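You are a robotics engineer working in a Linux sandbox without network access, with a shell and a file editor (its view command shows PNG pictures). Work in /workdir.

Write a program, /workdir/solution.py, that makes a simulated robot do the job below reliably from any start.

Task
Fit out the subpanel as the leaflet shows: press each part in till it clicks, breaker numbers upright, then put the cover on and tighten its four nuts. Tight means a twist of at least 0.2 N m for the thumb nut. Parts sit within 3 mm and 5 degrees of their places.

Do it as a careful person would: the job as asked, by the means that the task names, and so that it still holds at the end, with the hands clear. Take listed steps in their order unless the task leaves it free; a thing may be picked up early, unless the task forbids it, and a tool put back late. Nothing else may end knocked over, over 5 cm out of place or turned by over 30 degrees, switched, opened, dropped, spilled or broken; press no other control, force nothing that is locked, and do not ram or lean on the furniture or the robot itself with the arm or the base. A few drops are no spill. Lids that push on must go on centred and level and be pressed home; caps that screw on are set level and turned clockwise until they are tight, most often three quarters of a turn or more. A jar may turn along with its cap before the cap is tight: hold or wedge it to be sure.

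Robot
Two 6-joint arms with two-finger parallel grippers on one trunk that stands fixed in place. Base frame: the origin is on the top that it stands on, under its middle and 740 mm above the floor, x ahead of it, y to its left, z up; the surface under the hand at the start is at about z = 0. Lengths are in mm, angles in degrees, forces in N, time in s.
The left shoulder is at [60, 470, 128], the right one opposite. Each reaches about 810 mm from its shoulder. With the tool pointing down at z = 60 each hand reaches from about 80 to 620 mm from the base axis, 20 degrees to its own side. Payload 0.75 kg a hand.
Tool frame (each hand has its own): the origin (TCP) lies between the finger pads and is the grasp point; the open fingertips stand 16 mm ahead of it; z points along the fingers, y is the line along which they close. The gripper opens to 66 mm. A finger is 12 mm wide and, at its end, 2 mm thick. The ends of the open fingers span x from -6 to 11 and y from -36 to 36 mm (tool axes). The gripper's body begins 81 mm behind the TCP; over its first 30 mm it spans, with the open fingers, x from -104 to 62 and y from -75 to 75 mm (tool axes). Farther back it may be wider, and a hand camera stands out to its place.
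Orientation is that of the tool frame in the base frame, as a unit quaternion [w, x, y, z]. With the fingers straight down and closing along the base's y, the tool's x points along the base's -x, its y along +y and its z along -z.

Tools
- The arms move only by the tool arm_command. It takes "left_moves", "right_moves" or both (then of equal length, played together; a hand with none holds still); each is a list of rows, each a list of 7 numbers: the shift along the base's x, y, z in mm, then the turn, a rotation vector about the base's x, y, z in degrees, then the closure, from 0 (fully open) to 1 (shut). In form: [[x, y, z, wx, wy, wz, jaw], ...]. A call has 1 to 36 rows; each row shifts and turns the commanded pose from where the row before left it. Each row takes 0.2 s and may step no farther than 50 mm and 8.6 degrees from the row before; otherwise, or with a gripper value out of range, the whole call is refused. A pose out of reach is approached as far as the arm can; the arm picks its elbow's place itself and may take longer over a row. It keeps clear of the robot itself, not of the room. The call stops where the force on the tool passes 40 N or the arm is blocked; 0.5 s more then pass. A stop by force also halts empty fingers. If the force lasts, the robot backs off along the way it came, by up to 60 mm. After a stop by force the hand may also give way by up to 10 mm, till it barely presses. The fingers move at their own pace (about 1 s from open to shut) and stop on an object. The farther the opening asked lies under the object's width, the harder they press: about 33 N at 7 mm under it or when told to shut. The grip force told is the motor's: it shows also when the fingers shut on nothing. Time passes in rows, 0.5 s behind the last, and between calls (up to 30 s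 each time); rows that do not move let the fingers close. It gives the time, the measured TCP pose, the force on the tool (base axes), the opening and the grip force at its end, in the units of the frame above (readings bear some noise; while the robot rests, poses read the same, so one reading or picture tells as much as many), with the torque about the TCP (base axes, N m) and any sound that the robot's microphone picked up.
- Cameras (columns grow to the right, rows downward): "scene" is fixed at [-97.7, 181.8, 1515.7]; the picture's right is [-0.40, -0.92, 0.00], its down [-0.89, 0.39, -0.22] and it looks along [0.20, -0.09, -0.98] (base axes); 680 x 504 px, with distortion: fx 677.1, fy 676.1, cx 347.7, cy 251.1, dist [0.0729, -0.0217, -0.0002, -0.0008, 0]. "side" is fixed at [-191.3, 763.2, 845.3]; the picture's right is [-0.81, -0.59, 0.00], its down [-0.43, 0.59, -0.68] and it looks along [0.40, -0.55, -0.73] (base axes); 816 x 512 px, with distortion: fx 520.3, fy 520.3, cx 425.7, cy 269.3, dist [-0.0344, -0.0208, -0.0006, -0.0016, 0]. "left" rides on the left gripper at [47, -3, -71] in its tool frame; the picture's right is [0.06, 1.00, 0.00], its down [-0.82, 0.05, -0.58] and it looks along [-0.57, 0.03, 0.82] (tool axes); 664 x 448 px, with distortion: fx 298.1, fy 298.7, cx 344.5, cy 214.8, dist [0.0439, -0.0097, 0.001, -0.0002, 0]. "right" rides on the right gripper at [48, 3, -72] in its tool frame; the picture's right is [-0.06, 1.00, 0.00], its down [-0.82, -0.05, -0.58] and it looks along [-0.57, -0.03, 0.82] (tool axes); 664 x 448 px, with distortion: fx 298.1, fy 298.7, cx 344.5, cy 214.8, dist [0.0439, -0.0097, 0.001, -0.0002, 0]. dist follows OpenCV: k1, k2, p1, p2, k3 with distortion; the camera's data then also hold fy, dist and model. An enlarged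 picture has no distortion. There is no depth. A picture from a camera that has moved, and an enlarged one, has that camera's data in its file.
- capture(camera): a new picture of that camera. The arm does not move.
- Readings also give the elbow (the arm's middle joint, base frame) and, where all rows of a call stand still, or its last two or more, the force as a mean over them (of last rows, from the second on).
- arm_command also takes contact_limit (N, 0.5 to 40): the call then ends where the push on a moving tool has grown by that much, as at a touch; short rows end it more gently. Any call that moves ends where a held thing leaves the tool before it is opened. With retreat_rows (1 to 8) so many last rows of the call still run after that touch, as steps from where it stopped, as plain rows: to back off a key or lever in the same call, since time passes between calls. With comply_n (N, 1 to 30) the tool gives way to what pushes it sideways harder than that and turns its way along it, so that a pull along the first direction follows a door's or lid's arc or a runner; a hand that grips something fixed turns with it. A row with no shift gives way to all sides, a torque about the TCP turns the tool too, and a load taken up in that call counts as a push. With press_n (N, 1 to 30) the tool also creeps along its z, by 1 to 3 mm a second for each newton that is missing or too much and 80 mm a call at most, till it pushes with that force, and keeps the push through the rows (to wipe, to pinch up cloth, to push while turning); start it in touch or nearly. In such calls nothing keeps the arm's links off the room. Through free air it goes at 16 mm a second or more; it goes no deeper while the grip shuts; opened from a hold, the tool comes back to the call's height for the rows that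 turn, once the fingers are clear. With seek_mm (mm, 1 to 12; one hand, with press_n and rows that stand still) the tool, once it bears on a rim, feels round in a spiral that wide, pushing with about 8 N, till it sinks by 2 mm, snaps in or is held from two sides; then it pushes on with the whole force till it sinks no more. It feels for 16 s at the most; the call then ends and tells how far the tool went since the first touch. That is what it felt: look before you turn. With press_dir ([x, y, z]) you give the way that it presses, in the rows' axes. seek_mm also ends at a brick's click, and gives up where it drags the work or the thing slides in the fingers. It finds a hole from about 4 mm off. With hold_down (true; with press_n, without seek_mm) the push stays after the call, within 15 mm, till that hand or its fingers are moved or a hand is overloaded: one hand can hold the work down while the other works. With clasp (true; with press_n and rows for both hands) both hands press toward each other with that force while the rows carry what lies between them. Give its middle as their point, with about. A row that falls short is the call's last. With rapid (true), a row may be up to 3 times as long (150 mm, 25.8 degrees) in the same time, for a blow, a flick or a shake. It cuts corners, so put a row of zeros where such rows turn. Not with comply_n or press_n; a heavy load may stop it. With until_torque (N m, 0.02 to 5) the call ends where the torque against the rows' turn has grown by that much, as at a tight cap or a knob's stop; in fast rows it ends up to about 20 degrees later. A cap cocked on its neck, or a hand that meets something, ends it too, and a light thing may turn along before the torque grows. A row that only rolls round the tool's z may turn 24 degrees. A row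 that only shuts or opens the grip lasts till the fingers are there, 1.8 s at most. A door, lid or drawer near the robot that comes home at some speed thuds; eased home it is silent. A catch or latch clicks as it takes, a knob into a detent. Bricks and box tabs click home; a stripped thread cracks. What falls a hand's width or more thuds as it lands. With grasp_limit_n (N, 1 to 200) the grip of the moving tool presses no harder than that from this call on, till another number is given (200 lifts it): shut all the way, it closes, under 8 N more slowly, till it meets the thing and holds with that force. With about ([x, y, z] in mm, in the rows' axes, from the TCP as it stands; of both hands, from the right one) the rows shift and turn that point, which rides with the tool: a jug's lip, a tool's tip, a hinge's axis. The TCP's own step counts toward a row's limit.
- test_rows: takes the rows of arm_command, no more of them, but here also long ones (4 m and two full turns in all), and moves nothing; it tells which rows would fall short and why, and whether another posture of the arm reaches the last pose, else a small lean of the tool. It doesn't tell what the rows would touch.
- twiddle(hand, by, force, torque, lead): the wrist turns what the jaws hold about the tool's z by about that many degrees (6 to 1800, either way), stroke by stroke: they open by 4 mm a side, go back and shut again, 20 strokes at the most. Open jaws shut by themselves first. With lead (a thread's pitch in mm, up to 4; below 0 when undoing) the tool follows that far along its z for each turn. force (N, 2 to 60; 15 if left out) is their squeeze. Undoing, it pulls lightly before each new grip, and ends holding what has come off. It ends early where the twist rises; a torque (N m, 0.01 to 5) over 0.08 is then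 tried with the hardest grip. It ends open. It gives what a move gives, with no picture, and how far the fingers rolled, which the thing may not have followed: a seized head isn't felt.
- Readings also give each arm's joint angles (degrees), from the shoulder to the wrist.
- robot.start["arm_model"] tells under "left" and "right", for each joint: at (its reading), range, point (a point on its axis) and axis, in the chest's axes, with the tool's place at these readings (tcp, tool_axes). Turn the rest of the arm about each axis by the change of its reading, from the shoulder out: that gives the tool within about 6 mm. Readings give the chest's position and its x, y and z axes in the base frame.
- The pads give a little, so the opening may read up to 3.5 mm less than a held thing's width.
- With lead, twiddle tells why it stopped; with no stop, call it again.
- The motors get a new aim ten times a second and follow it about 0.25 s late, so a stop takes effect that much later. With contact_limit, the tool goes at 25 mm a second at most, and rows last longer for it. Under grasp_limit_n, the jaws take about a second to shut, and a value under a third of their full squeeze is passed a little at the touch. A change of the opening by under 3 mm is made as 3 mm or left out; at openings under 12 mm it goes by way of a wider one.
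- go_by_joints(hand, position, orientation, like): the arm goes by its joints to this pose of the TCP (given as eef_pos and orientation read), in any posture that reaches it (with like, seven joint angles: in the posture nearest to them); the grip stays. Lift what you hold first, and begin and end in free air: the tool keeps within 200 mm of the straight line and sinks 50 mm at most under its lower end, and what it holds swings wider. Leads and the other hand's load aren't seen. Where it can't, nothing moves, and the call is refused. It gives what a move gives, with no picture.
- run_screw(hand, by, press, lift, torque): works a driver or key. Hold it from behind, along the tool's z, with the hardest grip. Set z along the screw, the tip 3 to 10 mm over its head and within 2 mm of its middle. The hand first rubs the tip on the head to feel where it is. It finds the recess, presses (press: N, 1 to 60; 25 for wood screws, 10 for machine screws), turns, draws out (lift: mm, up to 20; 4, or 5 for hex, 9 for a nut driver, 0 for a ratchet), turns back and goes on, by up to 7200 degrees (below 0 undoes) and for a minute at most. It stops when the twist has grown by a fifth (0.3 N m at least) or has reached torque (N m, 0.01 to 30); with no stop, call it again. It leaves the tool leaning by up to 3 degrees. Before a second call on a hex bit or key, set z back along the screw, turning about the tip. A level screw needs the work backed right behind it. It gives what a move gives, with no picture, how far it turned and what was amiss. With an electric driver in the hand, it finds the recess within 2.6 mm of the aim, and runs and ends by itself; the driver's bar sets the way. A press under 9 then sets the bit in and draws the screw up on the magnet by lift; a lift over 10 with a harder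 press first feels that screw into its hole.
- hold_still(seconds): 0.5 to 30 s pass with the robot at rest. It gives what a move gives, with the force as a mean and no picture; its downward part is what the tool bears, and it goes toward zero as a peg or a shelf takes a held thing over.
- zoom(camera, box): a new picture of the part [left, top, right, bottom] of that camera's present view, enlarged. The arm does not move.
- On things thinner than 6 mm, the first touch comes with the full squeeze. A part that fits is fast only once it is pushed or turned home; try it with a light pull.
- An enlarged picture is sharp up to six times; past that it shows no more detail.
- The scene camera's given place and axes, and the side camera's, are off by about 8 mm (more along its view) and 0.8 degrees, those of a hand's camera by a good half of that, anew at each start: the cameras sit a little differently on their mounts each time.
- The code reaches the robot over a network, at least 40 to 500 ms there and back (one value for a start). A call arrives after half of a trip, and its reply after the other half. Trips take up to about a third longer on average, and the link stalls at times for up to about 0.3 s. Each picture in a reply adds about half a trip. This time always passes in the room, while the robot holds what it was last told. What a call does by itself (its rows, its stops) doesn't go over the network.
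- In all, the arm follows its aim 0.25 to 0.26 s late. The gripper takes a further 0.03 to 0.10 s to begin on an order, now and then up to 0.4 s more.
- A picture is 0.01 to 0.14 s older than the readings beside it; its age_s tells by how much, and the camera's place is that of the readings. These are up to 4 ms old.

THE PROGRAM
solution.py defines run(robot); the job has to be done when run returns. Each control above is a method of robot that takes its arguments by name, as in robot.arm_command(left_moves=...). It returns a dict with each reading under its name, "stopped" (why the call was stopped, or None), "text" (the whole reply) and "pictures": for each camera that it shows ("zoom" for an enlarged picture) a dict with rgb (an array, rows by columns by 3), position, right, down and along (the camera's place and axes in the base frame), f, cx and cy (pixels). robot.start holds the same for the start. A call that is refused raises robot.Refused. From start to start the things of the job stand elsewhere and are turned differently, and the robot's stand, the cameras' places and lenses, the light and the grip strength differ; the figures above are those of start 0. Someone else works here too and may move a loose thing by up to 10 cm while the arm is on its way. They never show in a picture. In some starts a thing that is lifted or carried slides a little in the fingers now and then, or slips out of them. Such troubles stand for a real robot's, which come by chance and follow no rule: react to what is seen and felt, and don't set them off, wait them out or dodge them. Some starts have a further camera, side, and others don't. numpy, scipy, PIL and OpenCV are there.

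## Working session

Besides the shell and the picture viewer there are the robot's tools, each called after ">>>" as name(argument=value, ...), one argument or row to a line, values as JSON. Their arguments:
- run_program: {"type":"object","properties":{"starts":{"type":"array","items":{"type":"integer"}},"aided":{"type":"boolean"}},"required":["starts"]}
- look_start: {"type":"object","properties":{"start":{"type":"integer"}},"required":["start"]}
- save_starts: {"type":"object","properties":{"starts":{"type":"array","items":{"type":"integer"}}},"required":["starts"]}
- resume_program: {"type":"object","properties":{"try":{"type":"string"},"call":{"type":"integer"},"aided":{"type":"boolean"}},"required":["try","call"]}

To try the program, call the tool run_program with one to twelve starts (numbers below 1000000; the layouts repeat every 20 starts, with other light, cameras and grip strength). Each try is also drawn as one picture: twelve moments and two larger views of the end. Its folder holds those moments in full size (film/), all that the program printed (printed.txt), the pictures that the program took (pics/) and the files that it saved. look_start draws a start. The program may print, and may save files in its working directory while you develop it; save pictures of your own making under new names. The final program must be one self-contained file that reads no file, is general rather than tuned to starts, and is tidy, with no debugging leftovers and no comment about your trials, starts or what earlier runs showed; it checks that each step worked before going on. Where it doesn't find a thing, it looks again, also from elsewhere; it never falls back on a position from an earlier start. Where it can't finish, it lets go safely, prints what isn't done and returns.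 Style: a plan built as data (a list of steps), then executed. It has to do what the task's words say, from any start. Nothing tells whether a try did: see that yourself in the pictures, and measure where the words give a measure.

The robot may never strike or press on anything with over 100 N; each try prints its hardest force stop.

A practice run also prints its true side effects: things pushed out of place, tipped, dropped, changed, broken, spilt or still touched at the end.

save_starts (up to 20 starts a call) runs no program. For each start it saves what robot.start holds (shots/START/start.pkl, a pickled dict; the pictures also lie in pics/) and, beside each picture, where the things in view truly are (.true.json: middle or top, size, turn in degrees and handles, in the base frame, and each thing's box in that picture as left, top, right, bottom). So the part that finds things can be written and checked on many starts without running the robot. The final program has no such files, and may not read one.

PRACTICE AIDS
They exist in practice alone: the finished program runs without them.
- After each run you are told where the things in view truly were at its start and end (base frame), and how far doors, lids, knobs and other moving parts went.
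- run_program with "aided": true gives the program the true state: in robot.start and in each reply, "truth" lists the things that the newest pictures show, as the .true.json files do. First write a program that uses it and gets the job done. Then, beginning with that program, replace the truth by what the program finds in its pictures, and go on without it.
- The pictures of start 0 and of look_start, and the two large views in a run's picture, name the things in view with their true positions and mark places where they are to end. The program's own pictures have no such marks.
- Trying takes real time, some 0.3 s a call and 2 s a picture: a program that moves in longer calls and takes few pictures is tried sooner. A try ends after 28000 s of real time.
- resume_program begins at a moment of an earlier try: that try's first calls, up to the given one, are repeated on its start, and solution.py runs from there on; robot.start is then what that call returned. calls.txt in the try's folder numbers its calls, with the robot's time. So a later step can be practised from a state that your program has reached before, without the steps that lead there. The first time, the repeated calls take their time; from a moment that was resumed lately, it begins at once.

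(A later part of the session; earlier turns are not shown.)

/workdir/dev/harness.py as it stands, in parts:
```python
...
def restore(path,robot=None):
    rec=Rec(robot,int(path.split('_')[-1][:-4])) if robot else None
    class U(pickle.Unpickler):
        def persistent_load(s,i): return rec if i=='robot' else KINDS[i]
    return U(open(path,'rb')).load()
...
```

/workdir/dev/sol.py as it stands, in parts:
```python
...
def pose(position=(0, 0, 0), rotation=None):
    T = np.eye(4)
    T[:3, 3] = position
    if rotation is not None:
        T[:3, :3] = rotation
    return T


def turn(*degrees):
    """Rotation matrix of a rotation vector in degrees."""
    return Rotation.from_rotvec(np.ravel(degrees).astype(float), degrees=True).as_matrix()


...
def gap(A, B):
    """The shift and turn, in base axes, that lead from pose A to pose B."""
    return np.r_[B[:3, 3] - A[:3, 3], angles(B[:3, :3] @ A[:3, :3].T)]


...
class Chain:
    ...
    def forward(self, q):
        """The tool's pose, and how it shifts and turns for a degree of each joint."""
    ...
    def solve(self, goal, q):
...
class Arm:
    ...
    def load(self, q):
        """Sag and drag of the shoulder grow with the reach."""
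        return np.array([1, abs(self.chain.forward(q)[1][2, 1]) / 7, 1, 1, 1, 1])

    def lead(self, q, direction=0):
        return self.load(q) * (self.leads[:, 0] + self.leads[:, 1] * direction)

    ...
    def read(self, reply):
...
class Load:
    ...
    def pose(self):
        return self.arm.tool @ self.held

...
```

```bash
cd /workdir && sed -n '/^#272/,/^#288 FAILED/p' runs/024_start0/log.txt | cut -c1-190; cat > dev/t_stop.py <<'EOF'
import sys; sys.path.insert(0,'/workdir/dev')
from harness import *
from sol import *
d=sys.argv[1]; ck=sys.argv[2]; lo,hi=int(sys.argv[3]),int(sys.argv[4]); side=sys.argv[5]
job,_=restore(ck)
arm=[a for a in job.arms if a.side==side][0]
T=arm.chain.forward(arm.aim)[0]
f=open(d+'/replies.pkl','rb'); first=int(ck.split('_')[-1][:-4])
while True:
    try: n,k,args,r=pickle.load(f)
    except EOFError: break
    if n>hi: break
    if n<=first: continue
    if k=='go_by_joints' and args['hand']==side:
        w,x,y,z=args['orientation']; T=pose(args['position'],Rotation.from_quat((x,y,z,w)).as_matrix())
    elif k=='arm_command' and side+'_moves' in args:
        for row in args[side+'_moves']: T=pose(T[:3,3]+row[:3],turn(row[3:6])@T[:3,:3])
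    else: continue
    arm.read(r)
    if r['stopped']: T=arm.chain.forward(arm.q+arm.lead(arm.q))[0]
    arm.aim=arm.chain.solve(T,arm.q)
    if n>=lo: print(n,k[:3],len(args.get(side+'_moves',[])),'t',r['time_s'],'q',arm.q,'lead',arm.aim-arm.q,'cart',gap(arm.chain.forward(arm.q)[0],T),'F',r[side+'_force'],r[side+'_grip_width'],'STOP' if r['stopped'] else '')
EOF
python dev/t_stop.py runs/024_start0 runs/024_start0/ck_69.pkl 128 150 left;  python dev/t_stop.py runs/024_start0 runs/024_start0/ck_69.pkl 268 300 left
```

```text
#272 >> arm_command stopped in row 10 (left hand): the torque grew by the amount asked; the commanded pose is now the measured one ['stopped in row 10 (left hand): the torque grew by the amo
#272 stroke 23 -0.15 59.74 stopped in row 10 (left hand): the torque grew by the amount asked; the commanded pose is now the measured one [0.03, 0.09, -0.46] 23.7
#275 reset [ 0.01 -0.26 -1.98  0.11  0.64 -0.32] [ 1.45 -1.96  7.19 -0.66 -0.47  0.05]
#276 nut 0.63 [ 0.09  0.36 -0.66] hand [ 1.69 -1.1  32.94]
#277 checkpoint thumb nut 3
#277 route thumb nut left True tilt 0.26 0.84 1.89 [ 455.26  471.44 -124.68] [ 392.48  233.48 -120.04]
#279 spot thumb nut 0.64 0.88 [-0.31 -0.74  0.12  0.01  0.01  1.77]
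#280 settle left [-15.74  -0.54 -11.56   0.     2.63  -0.12]
#281 settle left [-14.52   0.25  -9.01   0.27   2.3    0.37]
#282 settle left [-11.72   0.21  -9.52   0.28   1.52   0.05]
#283 settle left [-11.71   0.02 -10.     0.27   1.47  -0.06]
#284 settle left [-17.16   0.02 -11.16   0.14   2.52  -0.1 ]
#285 settle left [-14.63   1.88 -10.37  -0.07   1.93   0.02]
#286 settle left [-14.46  -0.93 -10.3   -0.8    1.9   -0.36]
#287 settle left [-14.27   0.37  -9.15  -0.47   1.85  -0.1 ]
#288 gripped thumb nut 0.0 [-9.75  5.19 -8.68 -0.89 -0.78  0.07]
#288 FAILED thumb nut 3 the fingers missed the thumb nut
128 arm 1 t 268.6 q [  63.09  -10.4   129.16   -1.98   61.11 -127.99] lead [-0.13 -1.05 -0.1  -0.2  -0.08 -0.27] cart [ 1.77 -0.79  5.37 -1.01 -0.71 -0.23] F [0.2, -0.8, -0.7] 37.4 
129 arm 14 t 272.3 q [ 62.81 -10.39 129.19  -2.1   60.8  141.19] lead [ 0.11 -1.13 -0.06 -0.02  0.22  0.56] cart [-0.26 -0.5   5.57 -0.88 -0.46  0.45] F [0.2, -0.6, 0.2] 37.4 
131 arm 1 t 274.6 q [ 62.76 -10.47 129.19  -2.14  61.07 141.3 ] lead [ 0.16 -1.05 -0.06  0.02 -0.06  0.45] cart [-0.16 -1.47  5.21 -1.07 -0.52  0.3 ] F [1.7, -2.5, -0.8] 23.4 
132 arm 36 t 278.5 q [ 62.58 -10.28 129.09  -1.69  60.69  38.49] lead [ 0.05 -0.58 -0.73  0.02 -0.03 -0.07] cart [ 1.95 -4.38  6.17 -1.19 -0.6  -0.11] F [-0.6, 1.9, 1.5] 23.7 STOP
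133 arm 1 t 279.8 q [ 62.58 -10.23 129.05  -1.92  60.61  40.39] lead [ 0.04 -0.63 -0.69  0.25  0.05 -1.97] cart [ 1.15 -4.28  6.2  -1.16 -0.41 -1.89] F [-0.2, 0.1, 0.6] 39.6 
134 arm 5 t 281.6 q [ 62.65 -12.95 125.77  -1.75  66.35  40.09] lead [ 0.01 -0.82 -1.43  0.08  0.34 -1.65] cart [ 2.75 -6.03 11.   -1.67 -0.84 -1.62] F [-0.2, 0.2, -1.8] 39.6 
135 go_ 0 t 282.7 q [ 62.69 -12.98 125.66  -1.91  66.48  40.4 ] lead [-0.18 -0.38 -0.68 -0.03 -0.09  0.08] cart [ 2.68 -3.16  5.15 -1.01 -0.55  0.24] F [-0.5, 0.6, 0.0] 39.6 
136 arm 15 t 286.5 q [ 62.9  -12.96 125.97  -2.37  67.35 141.66] lead [ 0.07 -0.43 -0.28  0.15 -0.23  0.15] cart [ 0.36 -2.5   3.32 -0.9  -0.3   0.13] F [0.0, 0.4, 0.1] 39.6 
138 arm 6 t 289.2 q [ 62.8  -10.36 129.04  -2.13  61.34 141.47] lead [-0.48 -0.27  0.06  0.25 -0.57 -0.38] cart [ 2.06 -0.86  0.95 -0.78 -0.15  0.2 ] F [-0.1, -0.6, 0.5] 39.6 
139 arm 1 t 290.5 q [ 62.77 -10.31 129.13  -2.05  61.12 141.35] lead [-0.45 -0.32 -0.03  0.17 -0.35 -0.27] cart [ 2.09 -0.67  1.63 -0.69 -0.18  0.25] F [-0.9, -0.7, 5.1] 25.0 
140 arm 36 t 292.2 q [ 62.46 -10.53 129.32  -1.5   60.63 123.91] lead [ 0.05 -0.58 -0.73  0.02 -0.03 -0.07] cart [ 1.96 -4.37  6.15 -1.19 -0.6  -0.11] F [0.5, -0.7, 0.7] 23.7 STOP
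141 arm 1 t 293.5 q [ 62.47 -10.53 129.3   -2.12  60.76 125.19] lead [ 0.03 -0.57 -0.71  0.64 -0.15 -1.35] cart [ 0.47 -5.48  5.97 -1.49 -0.16 -1.08] F [-0.2, -0.7, 0.6] 39.5 
142 arm 5 t 295.3 q [ 62.51 -12.95 125.71  -2.01  67.13 125.06] lead [ 0.04 -1.1  -1.14  0.57 -0.26 -1.24] cart [ 1.51 -7.25 10.8  -2.42 -0.69 -1.07] F [0.3, 0.3, -1.3] 39.5 
143 go_ 0 t 296.4 q [ 62.52 -12.95 125.72  -2.1   66.67 125.29] lead [-0.17 -0.76 -0.46  0.14 -0.28 -0.12] cart [ 1.97 -2.98  5.88 -1.39 -0.58  0.09] F [-0.9, -0.7, -0.4] 39.5 
145 arm 3 t 298.5 q [ 62.55 -15.04 121.07  -1.84  72.93 125.1 ] lead [-0.15 -0.97 -0.86 -0.11 -0.1   0.07] cart [ 2.83 -3.08  9.11 -1.66 -0.99  0.18] F [0.5, 0.3, -0.7] 39.5 
146 arm 15 t 305.6 q [ 21.32   5.34 107.04  -4.78  51.36   8.5 ] lead [-0.45 -0.12 -0.33  0.16 -0.27 -0.4 ] cart [ 3.38  1.71  3.06 -0.29 -0.63  0.1 ] F [-0.2, -0.9, 0.6] 66.0 
148 arm 4 t 307.9 q [ 20.86  11.9  113.26  -5.57  38.94   9.3 ] lead [-0.4  -0.33  0.06  0.32 -0.49 -0.3 ] cart [ 2.25  1.45  2.5  -0.44 -0.62  0.26] F [0.9, -0.8, 0.9] 42.0 
149 arm 4 t 309.6 q [ 20.71  14.19 115.26  -5.63  34.28   8.87] lead [-0.22 -0.09 -0.41  0.1   0.   -0.25] cart [ 3.18  0.35  2.76 -0.17 -0.46  0.04] F [0.7, -0.2, 0.7] 42.0 
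150 arm 1 t 311.0 q [ 20.73  14.29 115.27  -5.59  34.28   8.7 ] lead [-0.24 -0.2  -0.42  0.06  0.   -0.08] cart [ 3.47  0.44  3.56 -0.24 -0.56  0.2 ] F [-0.2, 0.0, 2.9] 23.4 
268 arm 1 t 587.5 q [ 52.67  53.43  32.95  11.71  85.02 -59.61] lead [-0.25 -0.18 -2.95  0.08  1.78 -0.04] cart [ 3.46 -0.74 18.03 -1.13 -0.82 -0.16] F [1.4, -1.9, 1.9] 37.6 
269 arm 15 t 591.4 q [ 61.35  51.15  36.51 -14.22  82.29  50.17] lead [ 0.42 -0.23 -1.96 -0.32  0.83  0.42] cart [-1.27 -4.68 13.71 -1.2  -0.91  0.2 ] F [-1.7, 2.7, -0.8] 37.4 
270 arm 1 t 592.4 q [ 61.46  51.25  36.39 -14.52  83.46  50.62] lead [ 0.32 -0.33 -1.84 -0.02  1.26 -0.03] cart [-2.04 -2.99 13.4  -0.82 -0.45 -0.03] F [1.2, -1.0, 0.5] 37.4 
271 arm 1 t 593.7 q [ 61.87  51.44  35.97 -14.69  84.14  50.6 ] lead [-0.09 -0.52 -1.43  0.16  0.58 -0.02] cart [ 1.56 -1.99 13.2  -1.29 -0.5   0.21] F [-2.0, 4.4, -1.2] 23.8 
272 arm 15 t 596.5 q [ 56.01  45.61  46.96   1.91  73.35 -15.91] lead [ 0.05 -1.3  -0.73  0.02 -0.03 -0.07] cart [ 1.4  -3.07 18.26 -1.71 -1.15 -0.12] F [0.7, -0.6, 5.2] 23.7 STOP
273 arm 1 t 597.8 q [ 56.07  45.52  47.47   1.51  72.96 -14.5 ] lead [-0.02 -1.21 -1.24  0.42  0.36 -1.48] cart [ 1.1  -3.87 20.16 -1.79 -1.16 -1.41] F [2.1, -2.6, 0.6] 39.5 
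274 arm 4 t 599.4 q [ 56.09  45.52  43.29   0.69  77.88 -12.4 ] lead [-0.01 -1.51 -2.11  0.56  0.5  -1.49] cart [ 1.27 -5.15 28.42 -2.7  -1.6  -1.47] F [0.1, 0.2, -0.6] 39.5 
275 go_ 0 t 600.5 q [ 56.1   45.53  40.87   1.4   78.74 -14.1 ] lead [ 0.01 -0.26 -1.98  0.11  0.64 -0.32] cart [ 1.58 -3.33 14.34 -1.35 -0.88 -0.35] F [-2.3, 2.9, -0.2] 39.5 
277 arm 3 t 602.6 q [ 56.09  48.43  28.88   1.4   87.46 -14.02] lead [ 0.05 -0.5  -1.01  0.19 -0.01  0.33] cart [ 0.07 -2.2  11.43 -1.4  -0.61  0.22] F [-2.6, 3.8, -1.5] 39.5 
278 arm 16 t 607.4 q [  1.09  10.41  95.85  -1.89  71.28 -35.18] lead [-0.34 -0.31  0.05  0.01 -0.34 -0.38] cart [ 0.92  2.38  2.01 -0.   -0.59 -0.05] F [0.5, -0.2, 1.2] 66.0 
280 arm 4 t 609.7 q [  0.51  15.88 102.93  -2.    58.11 -35.41] lead [-0.26 -0.15 -0.18 -0.12 -0.11 -0.22] cart [ 1.62  2.2   1.97  0.11 -0.43 -0.02] F [1.0, -0.2, -0.2] 42.0 
281 arm 3 t 611.2 q [  0.47  16.11 103.12  -1.67  58.02 -36.1 ] lead [-0.22 -0.38 -0.18  0.11 -0.01 -0.06] cart [ 1.59  1.23  3.58 -0.1  -0.57  0.21] F [1.0, -0.2, -0.4] 42.0 
282 arm 2 t 612.4 q [  0.46  16.08 103.04  -1.66  58.92 -35.79] lead [-0.21 -0.35 -0.49  0.1   0.22  0.31] cart [ 2.57  1.2   4.76 -0.1  -0.62  0.57] F [0.0, 0.5, 0.1] 42.0 
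283 arm 2 t 613.7 q [  0.44  16.06 102.96  -1.68  59.07 -35.69] lead [-0.19 -0.33 -0.55  0.12  0.07  0.21] cart [ 3.41  1.    4.95 -0.12 -0.81  0.46] F [-1.2, 0.0, 0.1] 42.0 
284 arm 7 t 616.0 q [  0.49  18.52 104.21  -1.84  54.3  -35.51] lead [ 0.44 -0.29  0.04 -0.32 -0.07  0.36] cart [ 0.53 -2.29  1.97  0.24 -0.34 -0.25] F [0.0, 0.1, 3.1] 42.0 
285 arm 3 t 617.4 q [  0.87  18.55 104.33  -2.11  54.75 -35.1 ] lead [ 0.06 -0.32 -0.19 -0.05  0.14 -0.05] cart [ 1.24 -0.34  3.14  0.04 -0.37 -0.13] F [0.6, 0.0, 2.2] 42.0 
286 arm 3 t 618.9 q [  0.86  18.55 104.35  -3.01  54.77 -34.21] lead [ 0.07 -0.32 -0.28  0.13  0.13 -0.23] cart [ 1.82 -0.87  3.52 -0.1  -0.46 -0.22] F [0.5, 1.2, 0.5] 42.0 
287 arm 2 t 620.1 q [  0.87  18.66 104.43  -2.6   54.62 -34.71] lead [ 0.07 -0.43 -0.36  0.14  0.27 -0.34] cart [ 2.01 -0.89  4.68 -0.11 -0.5  -0.32] F [-0.5, 0.5, 0.8] 42.0 
288 arm 1 t 621.8 q [  0.89  18.65 104.54  -2.37  55.23 -34.98] lead [ 0.04 -0.42 -0.47 -0.09 -0.33 -0.07] cart [ 4.81 -0.17  5.18  0.05 -1.21 -0.17] F [-0.7, 0.1, 0.5] 0.0 
289 arm 7 t 624.0 q [  0.88  18.62 101.92  -2.39  55.52 -35.01] lead [ 0.08 -0.83 -0.66  0.06 -0.27 -0.09] cart [ 6.12 -0.88  9.46 -0.08 -1.76 -0.15] F [-1.5, 0.3, -0.5] 0.0 
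290 arm 1 t 625.3 q [  0.89  18.61 101.9   -2.38  55.52 -35.01] lead [ 0.07 -0.82 -0.63  0.05 -0.27 -0.09] cart [ 5.93 -0.79  9.27 -0.07 -1.72 -0.14] F [-1.2, 0.0, -0.2] 10.0 
291 arm 11 t 628.4 q [  0.9    9.94  82.15  -2.21  80.72 -35.61] lead [ 0.17 -1.34 -1.12 -0.02  0.28  0.27] cart [ 1.02 -1.26 16.53 -0.06 -2.2   0.1 ] F [-0.3, -0.3, -1.8] 10.0 
292 arm 8 t 630.9 q [ -5.09 -15.94  94.19  -1.81  98.96  -6.82] lead [-0.49 -1.06  0.15  0.09 -0.06  0.02] cart [-3.51  1.72  4.28  0.   -0.96  0.48] F [1.9, 0.6, 1.3] 66.0 
293 arm 14 t 634.5 q [-90.02 -16.35  83.78  -1.15 108.79  -1.7 ] lead [-0.27 -0.68 -0.81  0.03 -0.21  0.45] cart [-1.14 -0.79  7.3   1.71 -0.05  0.7 ] F [0.2, -0.9, -1.7] 66.0 
```

```bash
cd /workdir && python dev/t_stop.py runs/024_start0 runs/024_start0/ck_69.pkl 150 270 left | awk '$3>=10 || NR<16' | cut -c1-175; grep -h "joints allow" -r runs/024_start0/*.txt | head -3; python - <<'EOF'
import pickle
f=open('/workdir/runs/024_start0/replies.pkl','rb')
while True:
    try: n,k,a,r=pickle.load(f)
    except EOFError: break
    x=[l for l in r['text'].split('\n') if 'allow' in l or 'short' in l]
    if x: print(n,k,x)
EOF
```

```text
150 arm 1 t 311.0 q [ 20.73  14.29 115.27  -5.59  34.28   8.7 ] lead [-0.24 -0.2  -0.42  0.06  0.   -0.08] cart [ 3.47  0.44  3.56 -0.24 -0.56  0.2 ] F [-0.2, 0.0, 2.9] 23.4 
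152 arm 21 t 316.9 q [56.43 42.   47.38 -0.72 74.78 -4.7 ] lead [ 0.39 -0.56 -1.29 -0.04  0.03 -0.36] cart [-1.12 -5.58 13.89 -1.44 -1.12 -0.74] F [-1.8, 2.9, -1.1] 23.4 
154 arm 5 t 319.4 q [56.71 43.23 48.5  -0.8  72.78 -5.12] lead [ 0.38 -0.84  0.26 -0.03 -0.64 -0.24] cart [-2.42 -3.43  7.89 -0.97 -0.75 -0.62] F [0.0, 0.3, 0.9] 23.4 
155 arm 2 t 320.7 q [56.87 43.29 48.45 -0.5  72.82 -6.23] lead [ 0.22 -0.9  -1.12  0.48  0.21 -0.68] cart [-1.42 -4.96 16.27 -1.67 -0.75 -0.87] F [-1.7, 2.6, -0.6] 23.4 
156 arm 1 t 322.1 q [56.88 43.29 47.28 -0.5  73.85 -5.71] lead [ 0.22 -0.91 -0.52 -0.13 -0.33  0.22] cart [ 0.1  -3.55 13.13 -1.44 -1.02 -0.  ] F [-2.1, 4.6, -0.7] 23.4 
157 arm 1 t 323.1 q [56.9  43.54 47.16 -0.62 73.76 -5.7 ] lead [ 0.2  -0.81 -0.4  -0.08 -0.25  0.22] cart [-0.22 -2.98 11.25 -1.21 -0.81  0.01] F [-2.8, 2.7, -0.6] 23.4 
158 arm 1 t 324.2 q [56.87 43.7  48.31 -0.69 73.2  -5.72] lead [ 0.22 -0.97 -0.61 -0.11  0.32  0.42] cart [-0.86 -2.24 13.65 -1.06 -0.69  0.18] F [1.4, -1.8, 1.9] 23.4 
159 arm 6 t 326.2 q [56.9  42.81 49.77 -0.9  71.06 -5.01] lead [ 0.31 -2.6   0.46 -0.1  -0.91  0.26] cart [-1.39 -3.29 25.55 -2.55 -1.68 -0.08] F [2.1, -4.4, 0.7] 23.4 
160 arm 7 t 328.5 q [56.87 42.77 50.57 -0.82 70.84 -5.01] lead [-0.03 -0.27 -0.73  0.04  0.29 -0.07] cart [ 1.14 -1.41  7.11 -0.61 -0.37 -0.03] F [0.5, -2.0, -0.2] 23.4 
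161 arm 6 t 330.5 q [56.84 42.75 50.85 -0.84 70.44 -5.02] lead [-0.03 -0.02 -0.05  0.13  0.57 -0.05] cart [-1.    1.41 -0.07  0.36  0.37 -0.  ] F [1.1, -2.1, 4.3] 23.4 
162 arm 5 t 332.4 q [56.84 42.56 51.24 -0.82 70.04 -5.02] lead [-0.06  0.4  -0.01  0.08  0.67 -0.06] cart [-1.06  2.23 -4.77  0.85  0.63  0.01] F [1.2, -3.1, 10.7] 23.4 
163 arm 8 t 334.9 q [56.84 42.49 51.37 -0.81 69.93 -5.03] lead [-0.06 -1.6  -0.7   0.13 -0.23 -0.04] cart [ 2.32 -3.06 21.54 -2.18 -1.29  0.03] F [1.3, -2.6, 0.4] 23.4 
164 arm 8 t 337.4 q [ 52.6   52.06  33.36  11.21  85.83 -58.7 ] lead [-0.21 -0.27 -1.71  0.53  0.25 -0.35] cart [ 2.89 -3.12 12.95 -1.71 -0.72 -0.23] F [-3.3, 4.9, -1.1] 23.4 
165 arm 7 t 339.6 q [ 52.6   52.01  33.46  11.21  85.76 -58.7 ] lead [-0.07 -2.74 -1.07  0.33 -0.38 -0.06] cart [ 2.7  -4.18 35.71 -3.53 -2.29  0.05] F [1.2, -2.3, -6.9] 23.4 
166 arm 6 t 341.7 q [ 52.6   51.85  33.77  11.21  85.55 -58.71] lead [-0.06 -1.53 -0.88  0.14 -0.14 -0.05] cart [ 2.28 -2.77 21.36 -2.1  -1.44  0.02] F [1.0, -1.1, 0.4] 23.4 
168 arm 15 t 346.9 q [ 61.23  49.9   37.17 -14.18  82.58  50.1 ] lead [ 0.47 -0.53 -1.07 -0.3   0.03  0.41] cart [-1.76 -5.11 12.16 -1.36 -0.99 -0.05] F [-1.7, 4.3, -1.0] 37.4
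172 arm 15 t 353.7 q [ 52.71  52.65  32.72  11.27  86.11 -58.83] lead [-0.25 -0.63 -1.52  0.41  0.39 -0.26] cart [ 3.1  -1.96 15.49 -1.66 -0.82 -0.12] F [-1.6, 2.1, -3.5] 23.4
174 arm 15 t 358.8 q [ 61.4   49.75  37.79 -14.22  82.16  50.11] lead [ 0.42 -0.23 -1.71 -0.35  0.51  0.43] cart [-0.97 -4.87 12.41 -1.24 -0.97  0.13] F [-2.5, 3.8, -0.7] 37.4
176 arm 15 t 363.9 q [ 52.81  52.77  32.08  11.42  86.33 -58.8 ] lead [-0.35 -0.48 -1.18  0.23  0.3  -0.29] cart [ 3.96 -0.42 11.9  -1.24 -0.73 -0.01] F [-2.1, 3.3, 0.2] 23.7 
178 arm 15 t 369.1 q [ 61.3   50.37  36.76 -14.21  82.7   50.08] lead [ 0.54 -0.57 -1.   -0.44  0.1   0.53] cart [-2.1  -4.9  12.25 -1.25 -1.06  0.02] F [-2.0, 4.7, 0.0] 37.6 
180 arm 15 t 374.2 q [ 52.9   52.63  32.51  11.42  85.82 -58.91] lead [-0.4  -0.37 -1.51  0.19  0.73 -0.16] cart [ 4.18  0.38 12.35 -1.04 -0.6   0.09] F [-1.1, 1.3, -1.0] 23.7
182 arm 15 t 379.3 q [ 61.46  50.08  37.49 -14.35  82.15  50.2 ] lead [ 0.42 -0.28 -1.65 -0.37  0.57  0.49] cart [-1.15 -4.56 12.67 -1.19 -0.95  0.21] F [-2.5, 3.9, -0.1] 37.6
185 arm 15 t 385.1 q [ 52.87  52.75  32.38  11.41  85.96 -58.8 ] lead [-0.38 -0.46 -1.32  0.19  0.57 -0.3 ] cart [ 4.    0.21 12.26 -1.09 -0.68 -0.04] F [-3.2, 2.4, 0.6] 23.7 
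187 arm 15 t 390.2 q [ 61.56  50.33  37.14 -14.6   82.41  50.58] lead [ 0.31 -0.49 -1.27 -0.16  0.32  0.19] cart [-0.91 -4.11 12.54 -1.26 -0.81 -0.04] F [-2.2, 4.1, -0.3] 37.6
189 arm 15 t 395.4 q [ 52.89  52.77  32.61  11.41  85.76 -58.81] lead [-0.42 -0.49 -1.44  0.21  0.68 -0.35] cart [ 4.35  0.41 13.32 -1.15 -0.7  -0.07] F [-1.9, 1.9, -0.3] 23.7
191 arm 15 t 400.7 q [ 61.48  50.55  36.78 -14.63  82.55  50.51] lead [ 0.36 -0.71 -0.83 -0.09  0.1   0.21] cart [-1.72 -4.07 12.46 -1.3  -0.76 -0.12] F [0.2, -0.6, 1.1] 37.6 
193 arm 15 t 406.0 q [ 52.9   52.8   33.06  11.37  85.35 -58.84] lead [-0.44 -0.54 -1.8   0.28  1.02 -0.36] cart [ 4.25  0.4  15.7  -1.24 -0.69 -0.14] F [-0.6, 1.5, 0.5] 23.7 
195 arm 15 t 411.1 q [ 61.46  49.76  38.48 -14.4   81.55  50.39] lead [ 0.37  0.07 -2.45 -0.28  1.03  0.3 ] cart [-0.53 -5.08 13.27 -1.19 -0.87  0.19] F [-1.1, 2.7, -1.0] 37.6
198 arm 15 t 417.1 q [ 52.78  52.68  32.96  11.41  85.62 -59.04] lead [-0.33 -0.12 -2.32  0.23  1.08 -0.16] cart [ 4.01 -0.97 14.22 -1.24 -0.71 -0.07] F [-2.9, 2.3, -0.7] 23.5
200 arm 15 t 422.6 q [ 61.48  50.44  37.04 -14.63  82.43  50.37] lead [ 0.34 -0.31 -1.64 -0.06  0.48  0.33] cart [-1.21 -4.85 12.68 -1.38 -0.74  0.09] F [-1.2, 3.4, -1.5] 37.4
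202 arm 15 t 427.8 q [ 52.79  51.82  34.6   11.71  84.19 -59.23] lead [-0.35  0.72 -3.85 -0.04  2.42  0.01] cart [ 4.57  0.04 13.31 -0.56 -0.53 -0.13] F [-0.9, 0.3, 0.1] 23.7 
204 arm 15 t 432.9 q [ 61.4   50.4   37.18 -14.5   82.38  50.28] lead [ 0.42 -0.28 -1.7  -0.15  0.47  0.43] cart [-1.47 -5.33 12.79 -1.41 -0.84  0.12] F [-2.5, 3.2, -0.8] 37.6
206 arm 15 t 438.2 q [ 52.86  52.03  34.81  11.7   83.9  -59.11] lead [-0.4   0.51 -4.   -0.02  2.64 -0.1 ] cart [ 4.88  0.48 16.27 -0.68 -0.62 -0.23] F [0.0, -3.2, -0.3] 23.7
208 arm 15 t 443.5 q [ 61.42  50.02  37.88 -14.52  82.05  50.67] lead [ 0.4   0.1  -2.32 -0.13  0.73  0.1 ] cart [-1.   -6.02 12.23 -1.31 -0.82 -0.12] F [-0.4, 1.3, 0.2] 37.6 
211 arm 15 t 449.4 q [ 52.8   52.14  34.5   11.49  84.38 -59.01] lead [-0.34  0.46 -3.67  0.2   2.11 -0.27] cart [ 4.33 -1.02 15.35 -1.02 -0.64 -0.36] F [-0.3, 0.2, -0.1] 23.5
213 arm 15 t 454.5 q [ 61.35  49.63  39.04 -14.3   81.22  50.53] lead [ 0.48  0.56 -3.5  -0.33  1.51  0.17] cart [-0.58 -6.76 13.99 -1.2  -0.97  0.08] F [-2.0, 3.1, 0.1] 37.4 
215 arm 15 t 459.9 q [ 52.58  52.83  32.77  11.37  86.16 -59.35] lead [-0.1   0.07 -2.56  0.28  0.7   0.03] cart [ 3.02 -3.87 13.8  -1.59 -0.87 -0.04] F [-4.7, 5.3, -0.1] 23.4
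217 arm 15 t 465.0 q [ 61.46  50.2   37.74 -14.59  82.01  50.58] lead [ 0.39  0.29 -2.83 -0.09  1.1   0.11] cart [-0.94 -6.11 12.85 -1.29 -0.75 -0.01] F [-1.9, 4.0, -1.3] 37.4
219 arm 15 t 470.3 q [ 52.83  52.01  34.47  11.62  84.27 -59.28] lead [-0.36  0.88 -4.17  0.06  2.52 -0.08] cart [ 4.69 -0.42 13.39 -0.66 -0.51 -0.23] F [0.1, -0.7, -0.8] 23.7
221 arm 15 t 475.4 q [ 61.48  49.48  39.19 -14.47  81.21  50.82] lead [ 0.37  1.01 -4.19 -0.18  1.83 -0.15] cart [ 0.3  -7.03 12.99 -1.12 -0.81 -0.04] F [-2.1, 2.6, 0.1] 37.6 
224 arm 15 t 481.2 q [ 52.6   53.03  32.44  11.32  86.41 -59.21] lead [-0.14  0.32 -2.86  0.37  0.64 -0.24] cart [ 3.71 -4.49 12.99 -1.74 -0.94 -0.26] F [-5.1, 7.2, 0.1] 23.4 
226 arm 15 t 486.3 q [ 61.37  50.81  36.73 -14.3   82.44  50.2 ] lead [ 0.47  0.14 -2.48 -0.35  0.87  0.38] cart [-1.03 -5.92 12.77 -1.27 -0.98  0.14] F [-1.9, 3.7, -0.6] 37.4
228 arm 15 t 491.6 q [ 52.9   52.9   32.99  11.5   85.3  -59.41] lead [-0.42  0.43 -3.31  0.15  1.67 -0.  ] cart [ 5.36 -0.67 13.73 -1.06 -0.66  0.07] F [-1.8, 1.6, 0.1] 23.7 
230 arm 15 t 496.8 q [ 61.38  50.76  36.9  -14.53  82.39  50.31] lead [ 0.48  0.19 -2.56 -0.17  0.85  0.36] cart [-1.49 -6.56 12.66 -1.4  -0.86  0.09] F [-2.3, 4.3, -0.4] 37.6
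232 arm 15 t 501.9 q [ 52.93  53.39  32.15  11.49  85.86 -59.33] lead [-0.44 -0.07 -2.39  0.17  1.04 -0.07] cart [ 5.34 -0.41 14.09 -1.24 -0.77  0.15] F [-3.1, 2.6, -0.1] 23.7
234 arm 15 t 507.1 q [ 61.56  50.66  37.29 -14.61  82.24  50.57] lead [ 0.32  0.29 -2.89 -0.08  0.93  0.17] cart [ 0.02 -6.37 13.38 -1.52 -0.85  0.09] F [-1.2, 2.5, -0.2] 37.6
237 arm 15 t 512.9 q [ 52.91  53.    33.1   11.6   85.1  -59.51] lead [-0.44  0.3  -3.2   0.09  1.68  0.08] cart [ 5.58 -0.22 14.42 -1.02 -0.7   0.17] F [-0.8, 0.1, 0.8] 23.7 
239 arm 15 t 518.0 q [ 61.36  50.45  37.86 -14.2   81.63  50.4 ] lead [ 0.48  0.49 -3.34 -0.45  1.45  0.35] cart [-0.46 -6.29 13.96 -1.18 -1.06  0.24] F [-2.1, 2.7, 0.0] 37.6 
241 arm 15 t 523.1 q [ 52.82  53.17  32.76  11.54  85.53 -59.58] lead [-0.34  0.12 -2.78  0.09  1.18  0.16] cart [ 5.04 -1.28 14.13 -1.22 -0.81  0.24] F [-3.0, 3.2, -0.2] 23.7
243 arm 15 t 528.3 q [ 61.46  50.36  38.07 -14.81  81.55  50.79] lead [ 0.4   0.57 -3.48  0.07  1.46  0.  ] cart [-1.12 -7.   13.39 -1.36 -0.63 -0.03] F [-2.5, 4.0, -1.6] 37.6
245 arm 15 t 533.5 q [ 52.85  53.17  32.71  11.48  85.57 -59.5 ] lead [-0.37  0.11 -2.64  0.22  1.07  0.01] cart [ 5.   -1.34 13.62 -1.29 -0.74  0.15] F [-3.9, 3.7, -0.4] 23.7
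247 arm 15 t 538.6 q [ 61.55  50.07  38.76 -14.63  80.94  50.92] lead [ 0.31  0.85 -4.09 -0.02  2.   -0.18] cart [-0.01 -6.25 13.76 -1.1  -0.62  0.02] F [-1.8, 3.7, -0.8] 37.6
250 arm 15 t 544.6 q [ 52.73  53.38  32.49  11.71  85.84 -59.6 ] lead [-0.27 -0.11 -2.67  0.02  1.1   0.04] cart [ 4.68 -1.61 15.89 -1.34 -1.02  0.08] F [-3.2, 3.0, 0.4] 23.7 
252 arm 15 t 549.7 q [ 61.58  50.46  37.54 -14.74  82.05  50.79] lead [ 0.24  0.47 -3.12  0.13  1.19 -0.15] cart [ 0.   -6.   12.5  -1.34 -0.59 -0.09] F [-2.5, 3.8, -0.5] 37.6
254 arm 15 t 554.9 q [ 52.71  52.76  33.29  11.9   85.25 -60.02] lead [-0.28  0.5  -3.37 -0.11  1.61  0.39] cart [ 5.11 -1.24 13.19 -0.91 -0.8   0.34] F [-2.8, 1.5, 1.0] 23.7 
256 arm 15 t 560.0 q [ 61.48  50.99  36.78 -14.62  82.43  50.59] lead [ 0.31 -0.06 -2.29  0.08  0.74 -0.01] cart [-0.81 -5.71 13.57 -1.48 -0.7  -0.13] F [-2.3, 4.1, -0.6] 37.6
258 arm 15 t 565.1 q [ 52.81  53.11  32.79  11.71  85.48 -59.62] lead [-0.39  0.14 -2.83  0.1   1.35 -0.02] cart [ 5.21 -0.63 14.1  -1.12 -0.77  0.09] F [-2.8, 3.2, -0.2] 23.7
260 arm 15 t 570.2 q [ 61.41  51.04  36.65 -14.48  82.62  50.49] lead [ 0.36 -0.12 -2.13 -0.02  0.53  0.09] cart [-0.91 -6.12 13.44 -1.55 -0.84 -0.14] F [-2.5, 4.0, -0.3] 37.6
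263 arm 15 t 576.0 q [ 52.91  53.09  32.78  11.5   85.4  -59.49] lead [-0.48  0.16 -2.79  0.31  1.4  -0.14] cart [ 5.27 -0.27 13.86 -1.17 -0.58  0.03] F [-1.1, 1.3, 1.1] 23.7 
265 arm 15 t 581.1 q [ 61.45  50.92  36.95 -14.4   82.23  50.7 ] lead [ 0.33  0.   -2.4  -0.11  0.89 -0.08] cart [-0.58 -5.37 13.59 -1.28 -0.82 -0.18] F [-1.4, 3.2, 0.1] 37.6 
267 arm 15 t 586.2 q [ 52.9   53.41  32.5   11.71  85.49 -59.59] lead [-0.48 -0.16 -2.5   0.08  1.31 -0.06] cart [ 5.62  0.39 15.43 -1.13 -0.81  0.14] F [-2.0, 1.4, 0.0] 23.5 
269 arm 15 t 591.4 q [ 61.35  51.15  36.51 -14.22  82.29  50.17] lead [ 0.42 -0.23 -1.96 -0.32  0.83  0.42] cart [-1.27 -4.68 13.71 -1.2  -0.91  0.2 ] F [-1.7, 2.7, -0.8] 37.4
70 arm_command ["left joints allow a turn about the tool's z of: [170.0, -170.0]"]
72 arm_command ["left joints allow a turn about the tool's z of: [170.0, -170.0]"]
73 arm_command ["left joints allow a turn about the tool's z of: [170.0, -170.0]"]
74 arm_command ["left joints allow a turn about the tool's z of: [170.0, -170.0]"]
76 arm_command ["left joints allow a turn about the tool's z of: [170.0, -170.0]"]
78 arm_command ["left joints allow a turn about the tool's z of: [170.0, -170.0]"]
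79 arm_command ["left joints allow a turn about the tool's z of: [170.0, -170.0]"]
80 arm_command ["left joints allow a turn about the tool's z of: [170.0, -170.0]"]
81 arm_command ["left joints allow a turn about the tool's z of: [170.0, -170.0]"]
82 arm_command ["left joints allow a turn about the tool's z of: [170.0, -170.0]"]
83 arm_command ["left joints allow a turn about the tool's z of: [170.0, -170.0]"]
84 arm_command ["left joints allow a turn about the tool's z of: [170.0, -170.0]"]
85 arm_command ["left joints allow a turn about the tool's z of: [170.0, -170.0]"]
86 arm_command ["left joints allow a turn about the tool's z of: [170.0, -170.0]"]
87 arm_command ["left joints allow a turn about the tool's z of: [170.0, -170.0]"]
88 arm_command ["left joints allow a turn about the tool's z of: [10.0, -330.0]"]
89 arm_command ["left joints allow a turn about the tool's z of: [10.0, -330.0]"]
90 arm_command ["left joints allow a turn about the tool's z of: [10.0, -330.0]"]
91 arm_command ["left joints allow a turn about the tool's z of: [10.0, -330.0]"]
92 arm_command ["left joints allow a turn about the tool's z of: [310.0, -30.0]"]
94 arm_command ["left joints allow a turn about the tool's z of: [310.0, -30.0]"]
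95 arm_command ["left joints allow a turn about the tool's z of: [40.0, -300.0]"]
96 arm_command ["left joints allow a turn about the tool's z of: [40.0, -300.0]"]
97 arm_command ["left joints allow a turn about the tool's z of: [310.0, -30.0]"]
99 arm_command ["left joints allow a turn about the tool's z of: [310.0, -30.0]"]
100 arm_command ["left joints allow a turn about the tool's z of: [40.0, -300.0]"]
101 arm_command ["left joints allow a turn about the tool's z of: [40.0, -300.0]"]
102 arm_command ["left joints allow a turn about the tool's z of: [310.0, -30.0]"]
104 arm_command ["left joints allow a turn about the tool's z of: [310.0, -30.0]"]
105 arm_command ["left joints allow a turn about the tool's z of: [40.0, -300.0]"]
106 arm_command ["left joints allow a turn about the tool's z of: [40.0, -300.0]"]
107 arm_command ["left joints allow a turn about the tool's z of: [310.0, -30.0]"]
109 arm_command ["left joints allow a turn about the tool's z of: [310.0, -30.0]"]
110 arm_command ["left joints allow a turn about the tool's z of: [310.0, -30.0]"]
111 arm_command ["left joints allow a turn about the tool's z of: [40.0, -300.0]"]
112 arm_command ["left joints allow a turn about the tool's z of: [40.0, -300.0]"]
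113 arm_command ["left joints allow a turn about the tool's z of: [310.0, -30.0]"]
115 arm_command ["left joints allow a turn about the tool's z of: [310.0, -30.0]"]
116 arm_command ["left joints allow a turn about the tool's z of: [40.0, -300.0]"]
117 arm_command ["left joints allow a turn about the tool's z of: [40.0, -300.0]"]
118 arm_command ["left joints allow a turn about the tool's z of: [310.0, -30.0]"]
120 arm_command ["left joints allow a turn about the tool's z of: [310.0, -30.0]"]
121 arm_command ["left joints allow a turn about the tool's z of: [40.0, -300.0]"]
122 arm_command ["left joints allow a turn about the tool's z of: [40.0, -300.0]"]
123 arm_command ["left joints allow a turn about the tool's z of: [310.0, -30.0]"]
125 arm_command ["left joints allow a turn about the tool's z of: [310.0, -30.0]"]
126 arm_command ["left joints allow a turn about the tool's z of: [40.0, -300.0]"]
127 arm_command ["left joints allow a turn about the tool's z of: [40.0, -300.0]"]
128 arm_command ["left joints allow a turn about the tool's z of: [40.0, -300.0]"]
129 arm_command ["left joints allow a turn about the tool's z of: [310.0, -30.0]"]
131 arm_command ["left joints allow a turn about the tool's z of: [310.0, -30.0]"]
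132 arm_command ["left joints allow a turn about the tool's z of: [210.0, -130.0]"]
133 arm_command ["left joints allow a turn about the tool's z of: [210.0, -130.0]"]
134 arm_command ["left joints allow a turn about the tool's z of: [210.0, -130.0]"]
136 arm_command ["left joints allow a turn about the tool's z of: [310.0, -30.0]"]
138 arm_command ["left joints allow a turn about the tool's z of: [310.0, -30.0]"]
139 arm_command ["left joints allow a turn about the tool's z of: [310.0, -30.0]"]
140 arm_command ["left joints allow a turn about the tool's z of: [300.0, -50.0]"]
141 arm_command ["left joints allow a turn about the tool's z of: [300.0, -50.0]"]
142 arm_command ["left joints allow a turn about the tool's z of: [300.0, -50.0]"]
145 arm_command ["left joints allow a turn about the tool's z of: [300.0, -50.0]"]
146 arm_command ["left joints allow a turn about the tool's z of: [180.0, -160.0]"]
148 arm_command ["left joints allow a turn about the tool's z of: [180.0, -160.0]"]
149 arm_command ["left joints allow a turn about the tool's z of: [180.0, -160.0]"]
150 arm_command ["left joints allow a turn about the tool's z of: [180.0, -160.0]"]
152 arm_command ["left joints allow a turn about the tool's z of: [170.0, -180.0]"]
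154 arm_command ["left joints allow a turn about the tool's z of: [170.0, -180.0]"]
155 arm_command ["left joints allow a turn about the tool's z of: [160.0, -180.0]"]
156 arm_command ["left joints allow a turn about the tool's z of: [170.0, -180.0]"]
157 arm_command ["left joints allow a turn about the tool's z of: [170.0, -180.0]"]
158 arm_command ["left joints allow a turn about the tool's z of: [170.0, -180.0]"]
159 arm_command ["left joints allow a turn about the tool's z of: [170.0, -180.0]"]
160 arm_command ["left joints allow a turn about the tool's z of: [170.0, -180.0]"]
161 arm_command ["left joints allow a turn about the tool's z of: [170.0, -180.0]"]
162 arm_command ["left joints allow a turn about the tool's z of: [170.0, -180.0]"]
163 arm_command ["left joints allow a turn about the tool's z of: [170.0, -180.0]"]
164 arm_command ["left joints allow a turn about the tool's z of: [110.0, -230.0]"]
165 arm_command ["left joints allow a turn about the tool's z of: [110.0, -230.0]"]
166 arm_command ["left joints allow a turn about the tool's z of: [110.0, -230.0]"]
167 arm_command ["left joints allow a turn about the tool's z of: [110.0, -230.0]"]
168 arm_command ["left joints allow a turn about the tool's z of: [220.0, -120.0]"]
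170 arm_command ["left joints allow a turn about the tool's z of: [220.0, -120.0]"]
171 arm_command ["left joints allow a turn about the tool's z of: [220.0, -120.0]"]
172 arm_command ["left joints allow a turn about the tool's z of: [110.0, -230.0]"]
173 arm_command ["left joints allow a turn about the tool's z of: [110.0, -230.0]"]
174 arm_command ["left joints allow a turn about the tool's z of: [220.0, -120.0]"]
175 arm_command ["left joints allow a turn about the tool's z of: [220.0, -120.0]"]
176 arm_command ["left joints allow a turn about the tool's z of: [110.0, -230.0]"]
177 arm_command ["left joints allow a turn about the tool's z of: [110.0, -230.0]"]
178 arm_command ["left joints allow a turn about the tool's z of: [220.0, -120.0]"]
179 arm_command ["left joints allow a turn about the tool's z of: [220.0, -120.0]"]
180 arm_command ["left joints allow a turn about the tool's z of: [110.0, -230.0]"]
181 arm_command ["left joints allow a turn about the tool's z of: [110.0, -230.0]"]
182 arm_command ["left joints allow a turn about the tool's z of: [220.0, -120.0]"]
184 arm_command ["left joints allow a turn about the tool's z of: [220.0, -120.0]"]
185 arm_command ["left joints allow a turn about the tool's z of: [110.0, -230.0]"]
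186 arm_command ["left joints allow a turn about the tool's z of: [110.0, -230.0]"]
187 arm_command ["left joints allow a turn about the tool's z of: [220.0, -120.0]"]
188 arm_command ["left joints allow a turn about the tool's z of: [220.0, -120.0]"]
189 arm_command ["left joints allow a turn about the tool's z of: [110.0, -230.0]"]
190 arm_command ["left joints allow a turn about the tool's z of: [110.0, -230.0]"]
191 arm_command ["left joints allow a turn about the tool's z of: [220.0, -120.0]"]
192 arm_command ["left joints allow a turn about the tool's z of: [220.0, -120.0]"]
193 arm_command ["left joints allow a turn about the tool's z of: [110.0, -230.0]"]
194 arm_command ["left joints allow a turn about the tool's z of: [110.0, -230.0]"]
195 arm_command ["left joints allow a turn about the tool's z of: [220.0, -120.0]"]
197 arm_command ["left joints allow a turn about the tool's z of: [220.0, -120.0]"]
198 arm_command ["left joints allow a turn about the tool's z of: [110.0, -230.0]"]
199 arm_command ["left joints allow a turn about the tool's z of: [110.0, -230.0]"]
200 arm_command ["left joints allow a turn about the tool's z of: [220.0, -120.0]"]
201 arm_command ["left joints allow a turn about the tool's z of: [220.0, -120.0]"]
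202 arm_command ["left joints allow a turn about the tool's z of: [110.0, -230.0]"]
203 arm_command ["left joints allow a turn about the tool's z of: [110.0, -230.0]"]
204 arm_command ["left joints allow a turn about the tool's z of: [220.0, -120.0]"]
205 arm_command ["left joints allow a turn about the tool's z of: [220.0, -120.0]"]
206 arm_command ["left joints allow a turn about the tool's z of: [110.0, -230.0]"]
207 arm_command ["left joints allow a turn about the tool's z of: [110.0, -230.0]"]
208 arm_command ["left joints allow a turn about the tool's z of: [220.0, -120.0]"]
210 arm_command ["left joints allow a turn about the tool's z of: [220.0, -120.0]"]
211 arm_command ["left joints allow a turn about the tool's z of: [110.0, -230.0]"]
212 arm_command ["left joints allow a turn about the tool's z of: [110.0, -230.0]"]
213 arm_command ["left joints allow a turn about the tool's z of: [220.0, -120.0]"]
214 arm_command ["left joints allow a turn about the tool's z of: [220.0, -120.0]"]
215 arm_command ["left joints allow a turn about the tool's z of: [110.0, -230.0]"]
216 arm_command ["left joints allow a turn about the tool's z of: [110.0, -230.0]"]
217 arm_command ["left joints allow a turn about the tool's z of: [220.0, -120.0]"]
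218 arm_command ["left joints allow a turn about the tool's z of: [220.0, -120.0]"]
219 arm_command ["left joints allow a turn about the tool's z of: [110.0, -230.0]"]
220 arm_command ["left joints allow a turn about the tool's z of: [110.0, -230.0]"]
221 arm_command ["left joints allow a turn about the tool's z of: [220.0, -120.0]"]
223 arm_command ["left joints allow a turn about the tool's z of: [220.0, -120.0]"]
224 arm_command ["left joints allow a turn about the tool's z of: [110.0, -230.0]"]
225 arm_command ["left joints allow a turn about the tool's z of: [110.0, -230.0]"]
226 arm_command ["left joints allow a turn about the tool's z of: [220.0, -120.0]"]
227 arm_command ["left joints allow a turn about the tool's z of: [220.0, -120.0]"]
228 arm_command ["left joints allow a turn about the tool's z of: [110.0, -230.0]"]
229 arm_command ["left joints allow a turn about the tool's z of: [110.0, -230.0]"]
230 arm_command ["left joints allow a turn about the tool's z of: [220.0, -120.0]"]
231 arm_command ["left joints allow a turn about the tool's z of: [220.0, -120.0]"]
232 arm_command ["left joints allow a turn about the tool's z of: [110.0, -230.0]"]
233 arm_command ["left joints allow a turn about the tool's z of: [110.0, -230.0]"]
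234 arm_command ["left joints allow a turn about the tool's z of: [220.0, -120.0]"]
236 arm_command ["left joints allow a turn about the tool's z of: [220.0, -120.0]"]
237 arm_command ["left joints allow a turn about the tool's z of: [110.0, -230.0]"]
238 arm_command ["left joints allow a turn about the tool's z of: [110.0, -230.0]"]
239 arm_command ["left joints allow a turn about the tool's z of: [220.0, -120.0]"]
240 arm_command ["left joints allow a turn about the tool's z of: [220.0, -120.0]"]
241 arm_command ["left joints allow a turn about the tool's z of: [110.0, -230.0]"]
242 arm_command ["left joints allow a turn about the tool's z of: [110.0, -230.0]"]
243 arm_command ["left joints allow a turn about the tool's z of: [220.0, -120.0]"]
244 arm_command ["left joints allow a turn about the tool's z of: [220.0, -120.0]"]
245 arm_command ["left joints allow a turn about the tool's z of: [110.0, -230.0]"]
246 arm_command ["left joints allow a turn about the tool's z of: [110.0, -230.0]"]
247 arm_command ["left joints allow a turn about the tool's z of: [220.0, -120.0]"]
249 arm_command ["left joints allow a turn about the tool's z of: [220.0, -120.0]"]
250 arm_command ["left joints allow a turn about the tool's z of: [110.0, -230.0]"]
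251 arm_command ["left joints allow a turn about the tool's z of: [110.0, -230.0]"]
252 arm_command ["left joints allow a turn about the tool's z of: [220.0, -120.0]"]
253 arm_command ["left joints allow a turn about the tool's z of: [220.0, -120.0]"]
254 arm_command ["left joints allow a turn about the tool's z of: [110.0, -230.0]"]
255 arm_command ["left joints allow a turn about the tool's z of: [110.0, -230.0]"]
256 arm_command ["left joints allow a turn about the tool's z of: [220.0, -120.0]"]
257 arm_command ["left joints allow a turn about the tool's z of: [220.0, -120.0]"]
258 arm_command ["left joints allow a turn about the tool's z of: [110.0, -230.0]"]
259 arm_command ["left joints allow a turn about the tool's z of: [110.0, -230.0]"]
260 arm_command ["left joints allow a turn about the tool's z of: [220.0, -120.0]"]
262 arm_command ["left joints allow a turn about the tool's z of: [220.0, -120.0]"]
263 arm_command ["left joints allow a turn about the tool's z of: [110.0, -230.0]"]
264 arm_command ["left joints allow a turn about the tool's z of: [110.0, -230.0]"]
265 arm_command ["left joints allow a turn about the tool's z of: [220.0, -120.0]"]
266 arm_command ["left joints allow a turn about the tool's z of: [220.0, -120.0]"]
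267 arm_command ["left joints allow a turn about the tool's z of: [110.0, -230.0]"]
268 arm_command ["left joints allow a turn about the tool's z of: [110.0, -230.0]"]
269 arm_command ["left joints allow a turn about the tool's z of: [220.0, -120.0]"]
270 arm_command ["left joints allow a turn about the tool's z of: [220.0, -120.0]"]
271 arm_command ["left joints allow a turn about the tool's z of: [220.0, -120.0]"]
272 arm_command ["left joints allow a turn about the tool's z of: [160.0, -190.0]"]
273 arm_command ["left joints allow a turn about the tool's z of: [160.0, -190.0]"]
274 arm_command ["left joints allow a turn about the tool's z of: [160.0, -180.0]"]
277 arm_command ["left joints allow a turn about the tool's z of: [160.0, -180.0]"]
278 arm_command ["left joints allow a turn about the tool's z of: [140.0, -210.0]"]
280 arm_command ["left joints allow a turn about the tool's z of: [140.0, -210.0]"]
281 arm_command ["left joints allow a turn about the tool's z of: [140.0, -210.0]"]
282 arm_command ["left joints allow a turn about the tool's z of: [140.0, -210.0]"]
283 arm_command ["left joints allow a turn about the tool's z of: [140.0, -210.0]"]
284 arm_command ["left joints allow a turn about the tool's z of: [140.0, -210.0]"]
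285 arm_command ["left joints allow a turn about the tool's z of: [140.0, -210.0]"]
286 arm_command ["left joints allow a turn about the tool's z of: [140.0, -210.0]"]
287 arm_command ["left joints allow a turn about the tool's z of: [140.0, -210.0]"]
288 arm_command ["left joints allow a turn about the tool's z of: [140.0, -210.0]"]
289 arm_command ["left joints allow a turn about the tool's z of: [140.0, -210.0]"]
290 arm_command ["left joints allow a turn about the tool's z of: [140.0, -210.0]"]
291 arm_command ["left joints allow a turn about the tool's z of: [140.0, -210.0]"]
292 arm_command ["left joints allow a turn about the tool's z of: [160.0, -180.0]"]
293 arm_command ["left joints allow a turn about the tool's z of: [170.0, -170.0]"]
294 arm_command ["right joints allow a turn about the tool's z of: [180.0, -160.0]"]
295 arm_command ["right joints allow a turn about the tool's z of: [170.0, -170.0]"]
305 arm_command ["left joints allow a turn about the tool's z of: [160.0, -180.0]"]
306 arm_command ["right joints allow a turn about the tool's z of: [180.0, -160.0]"]
```

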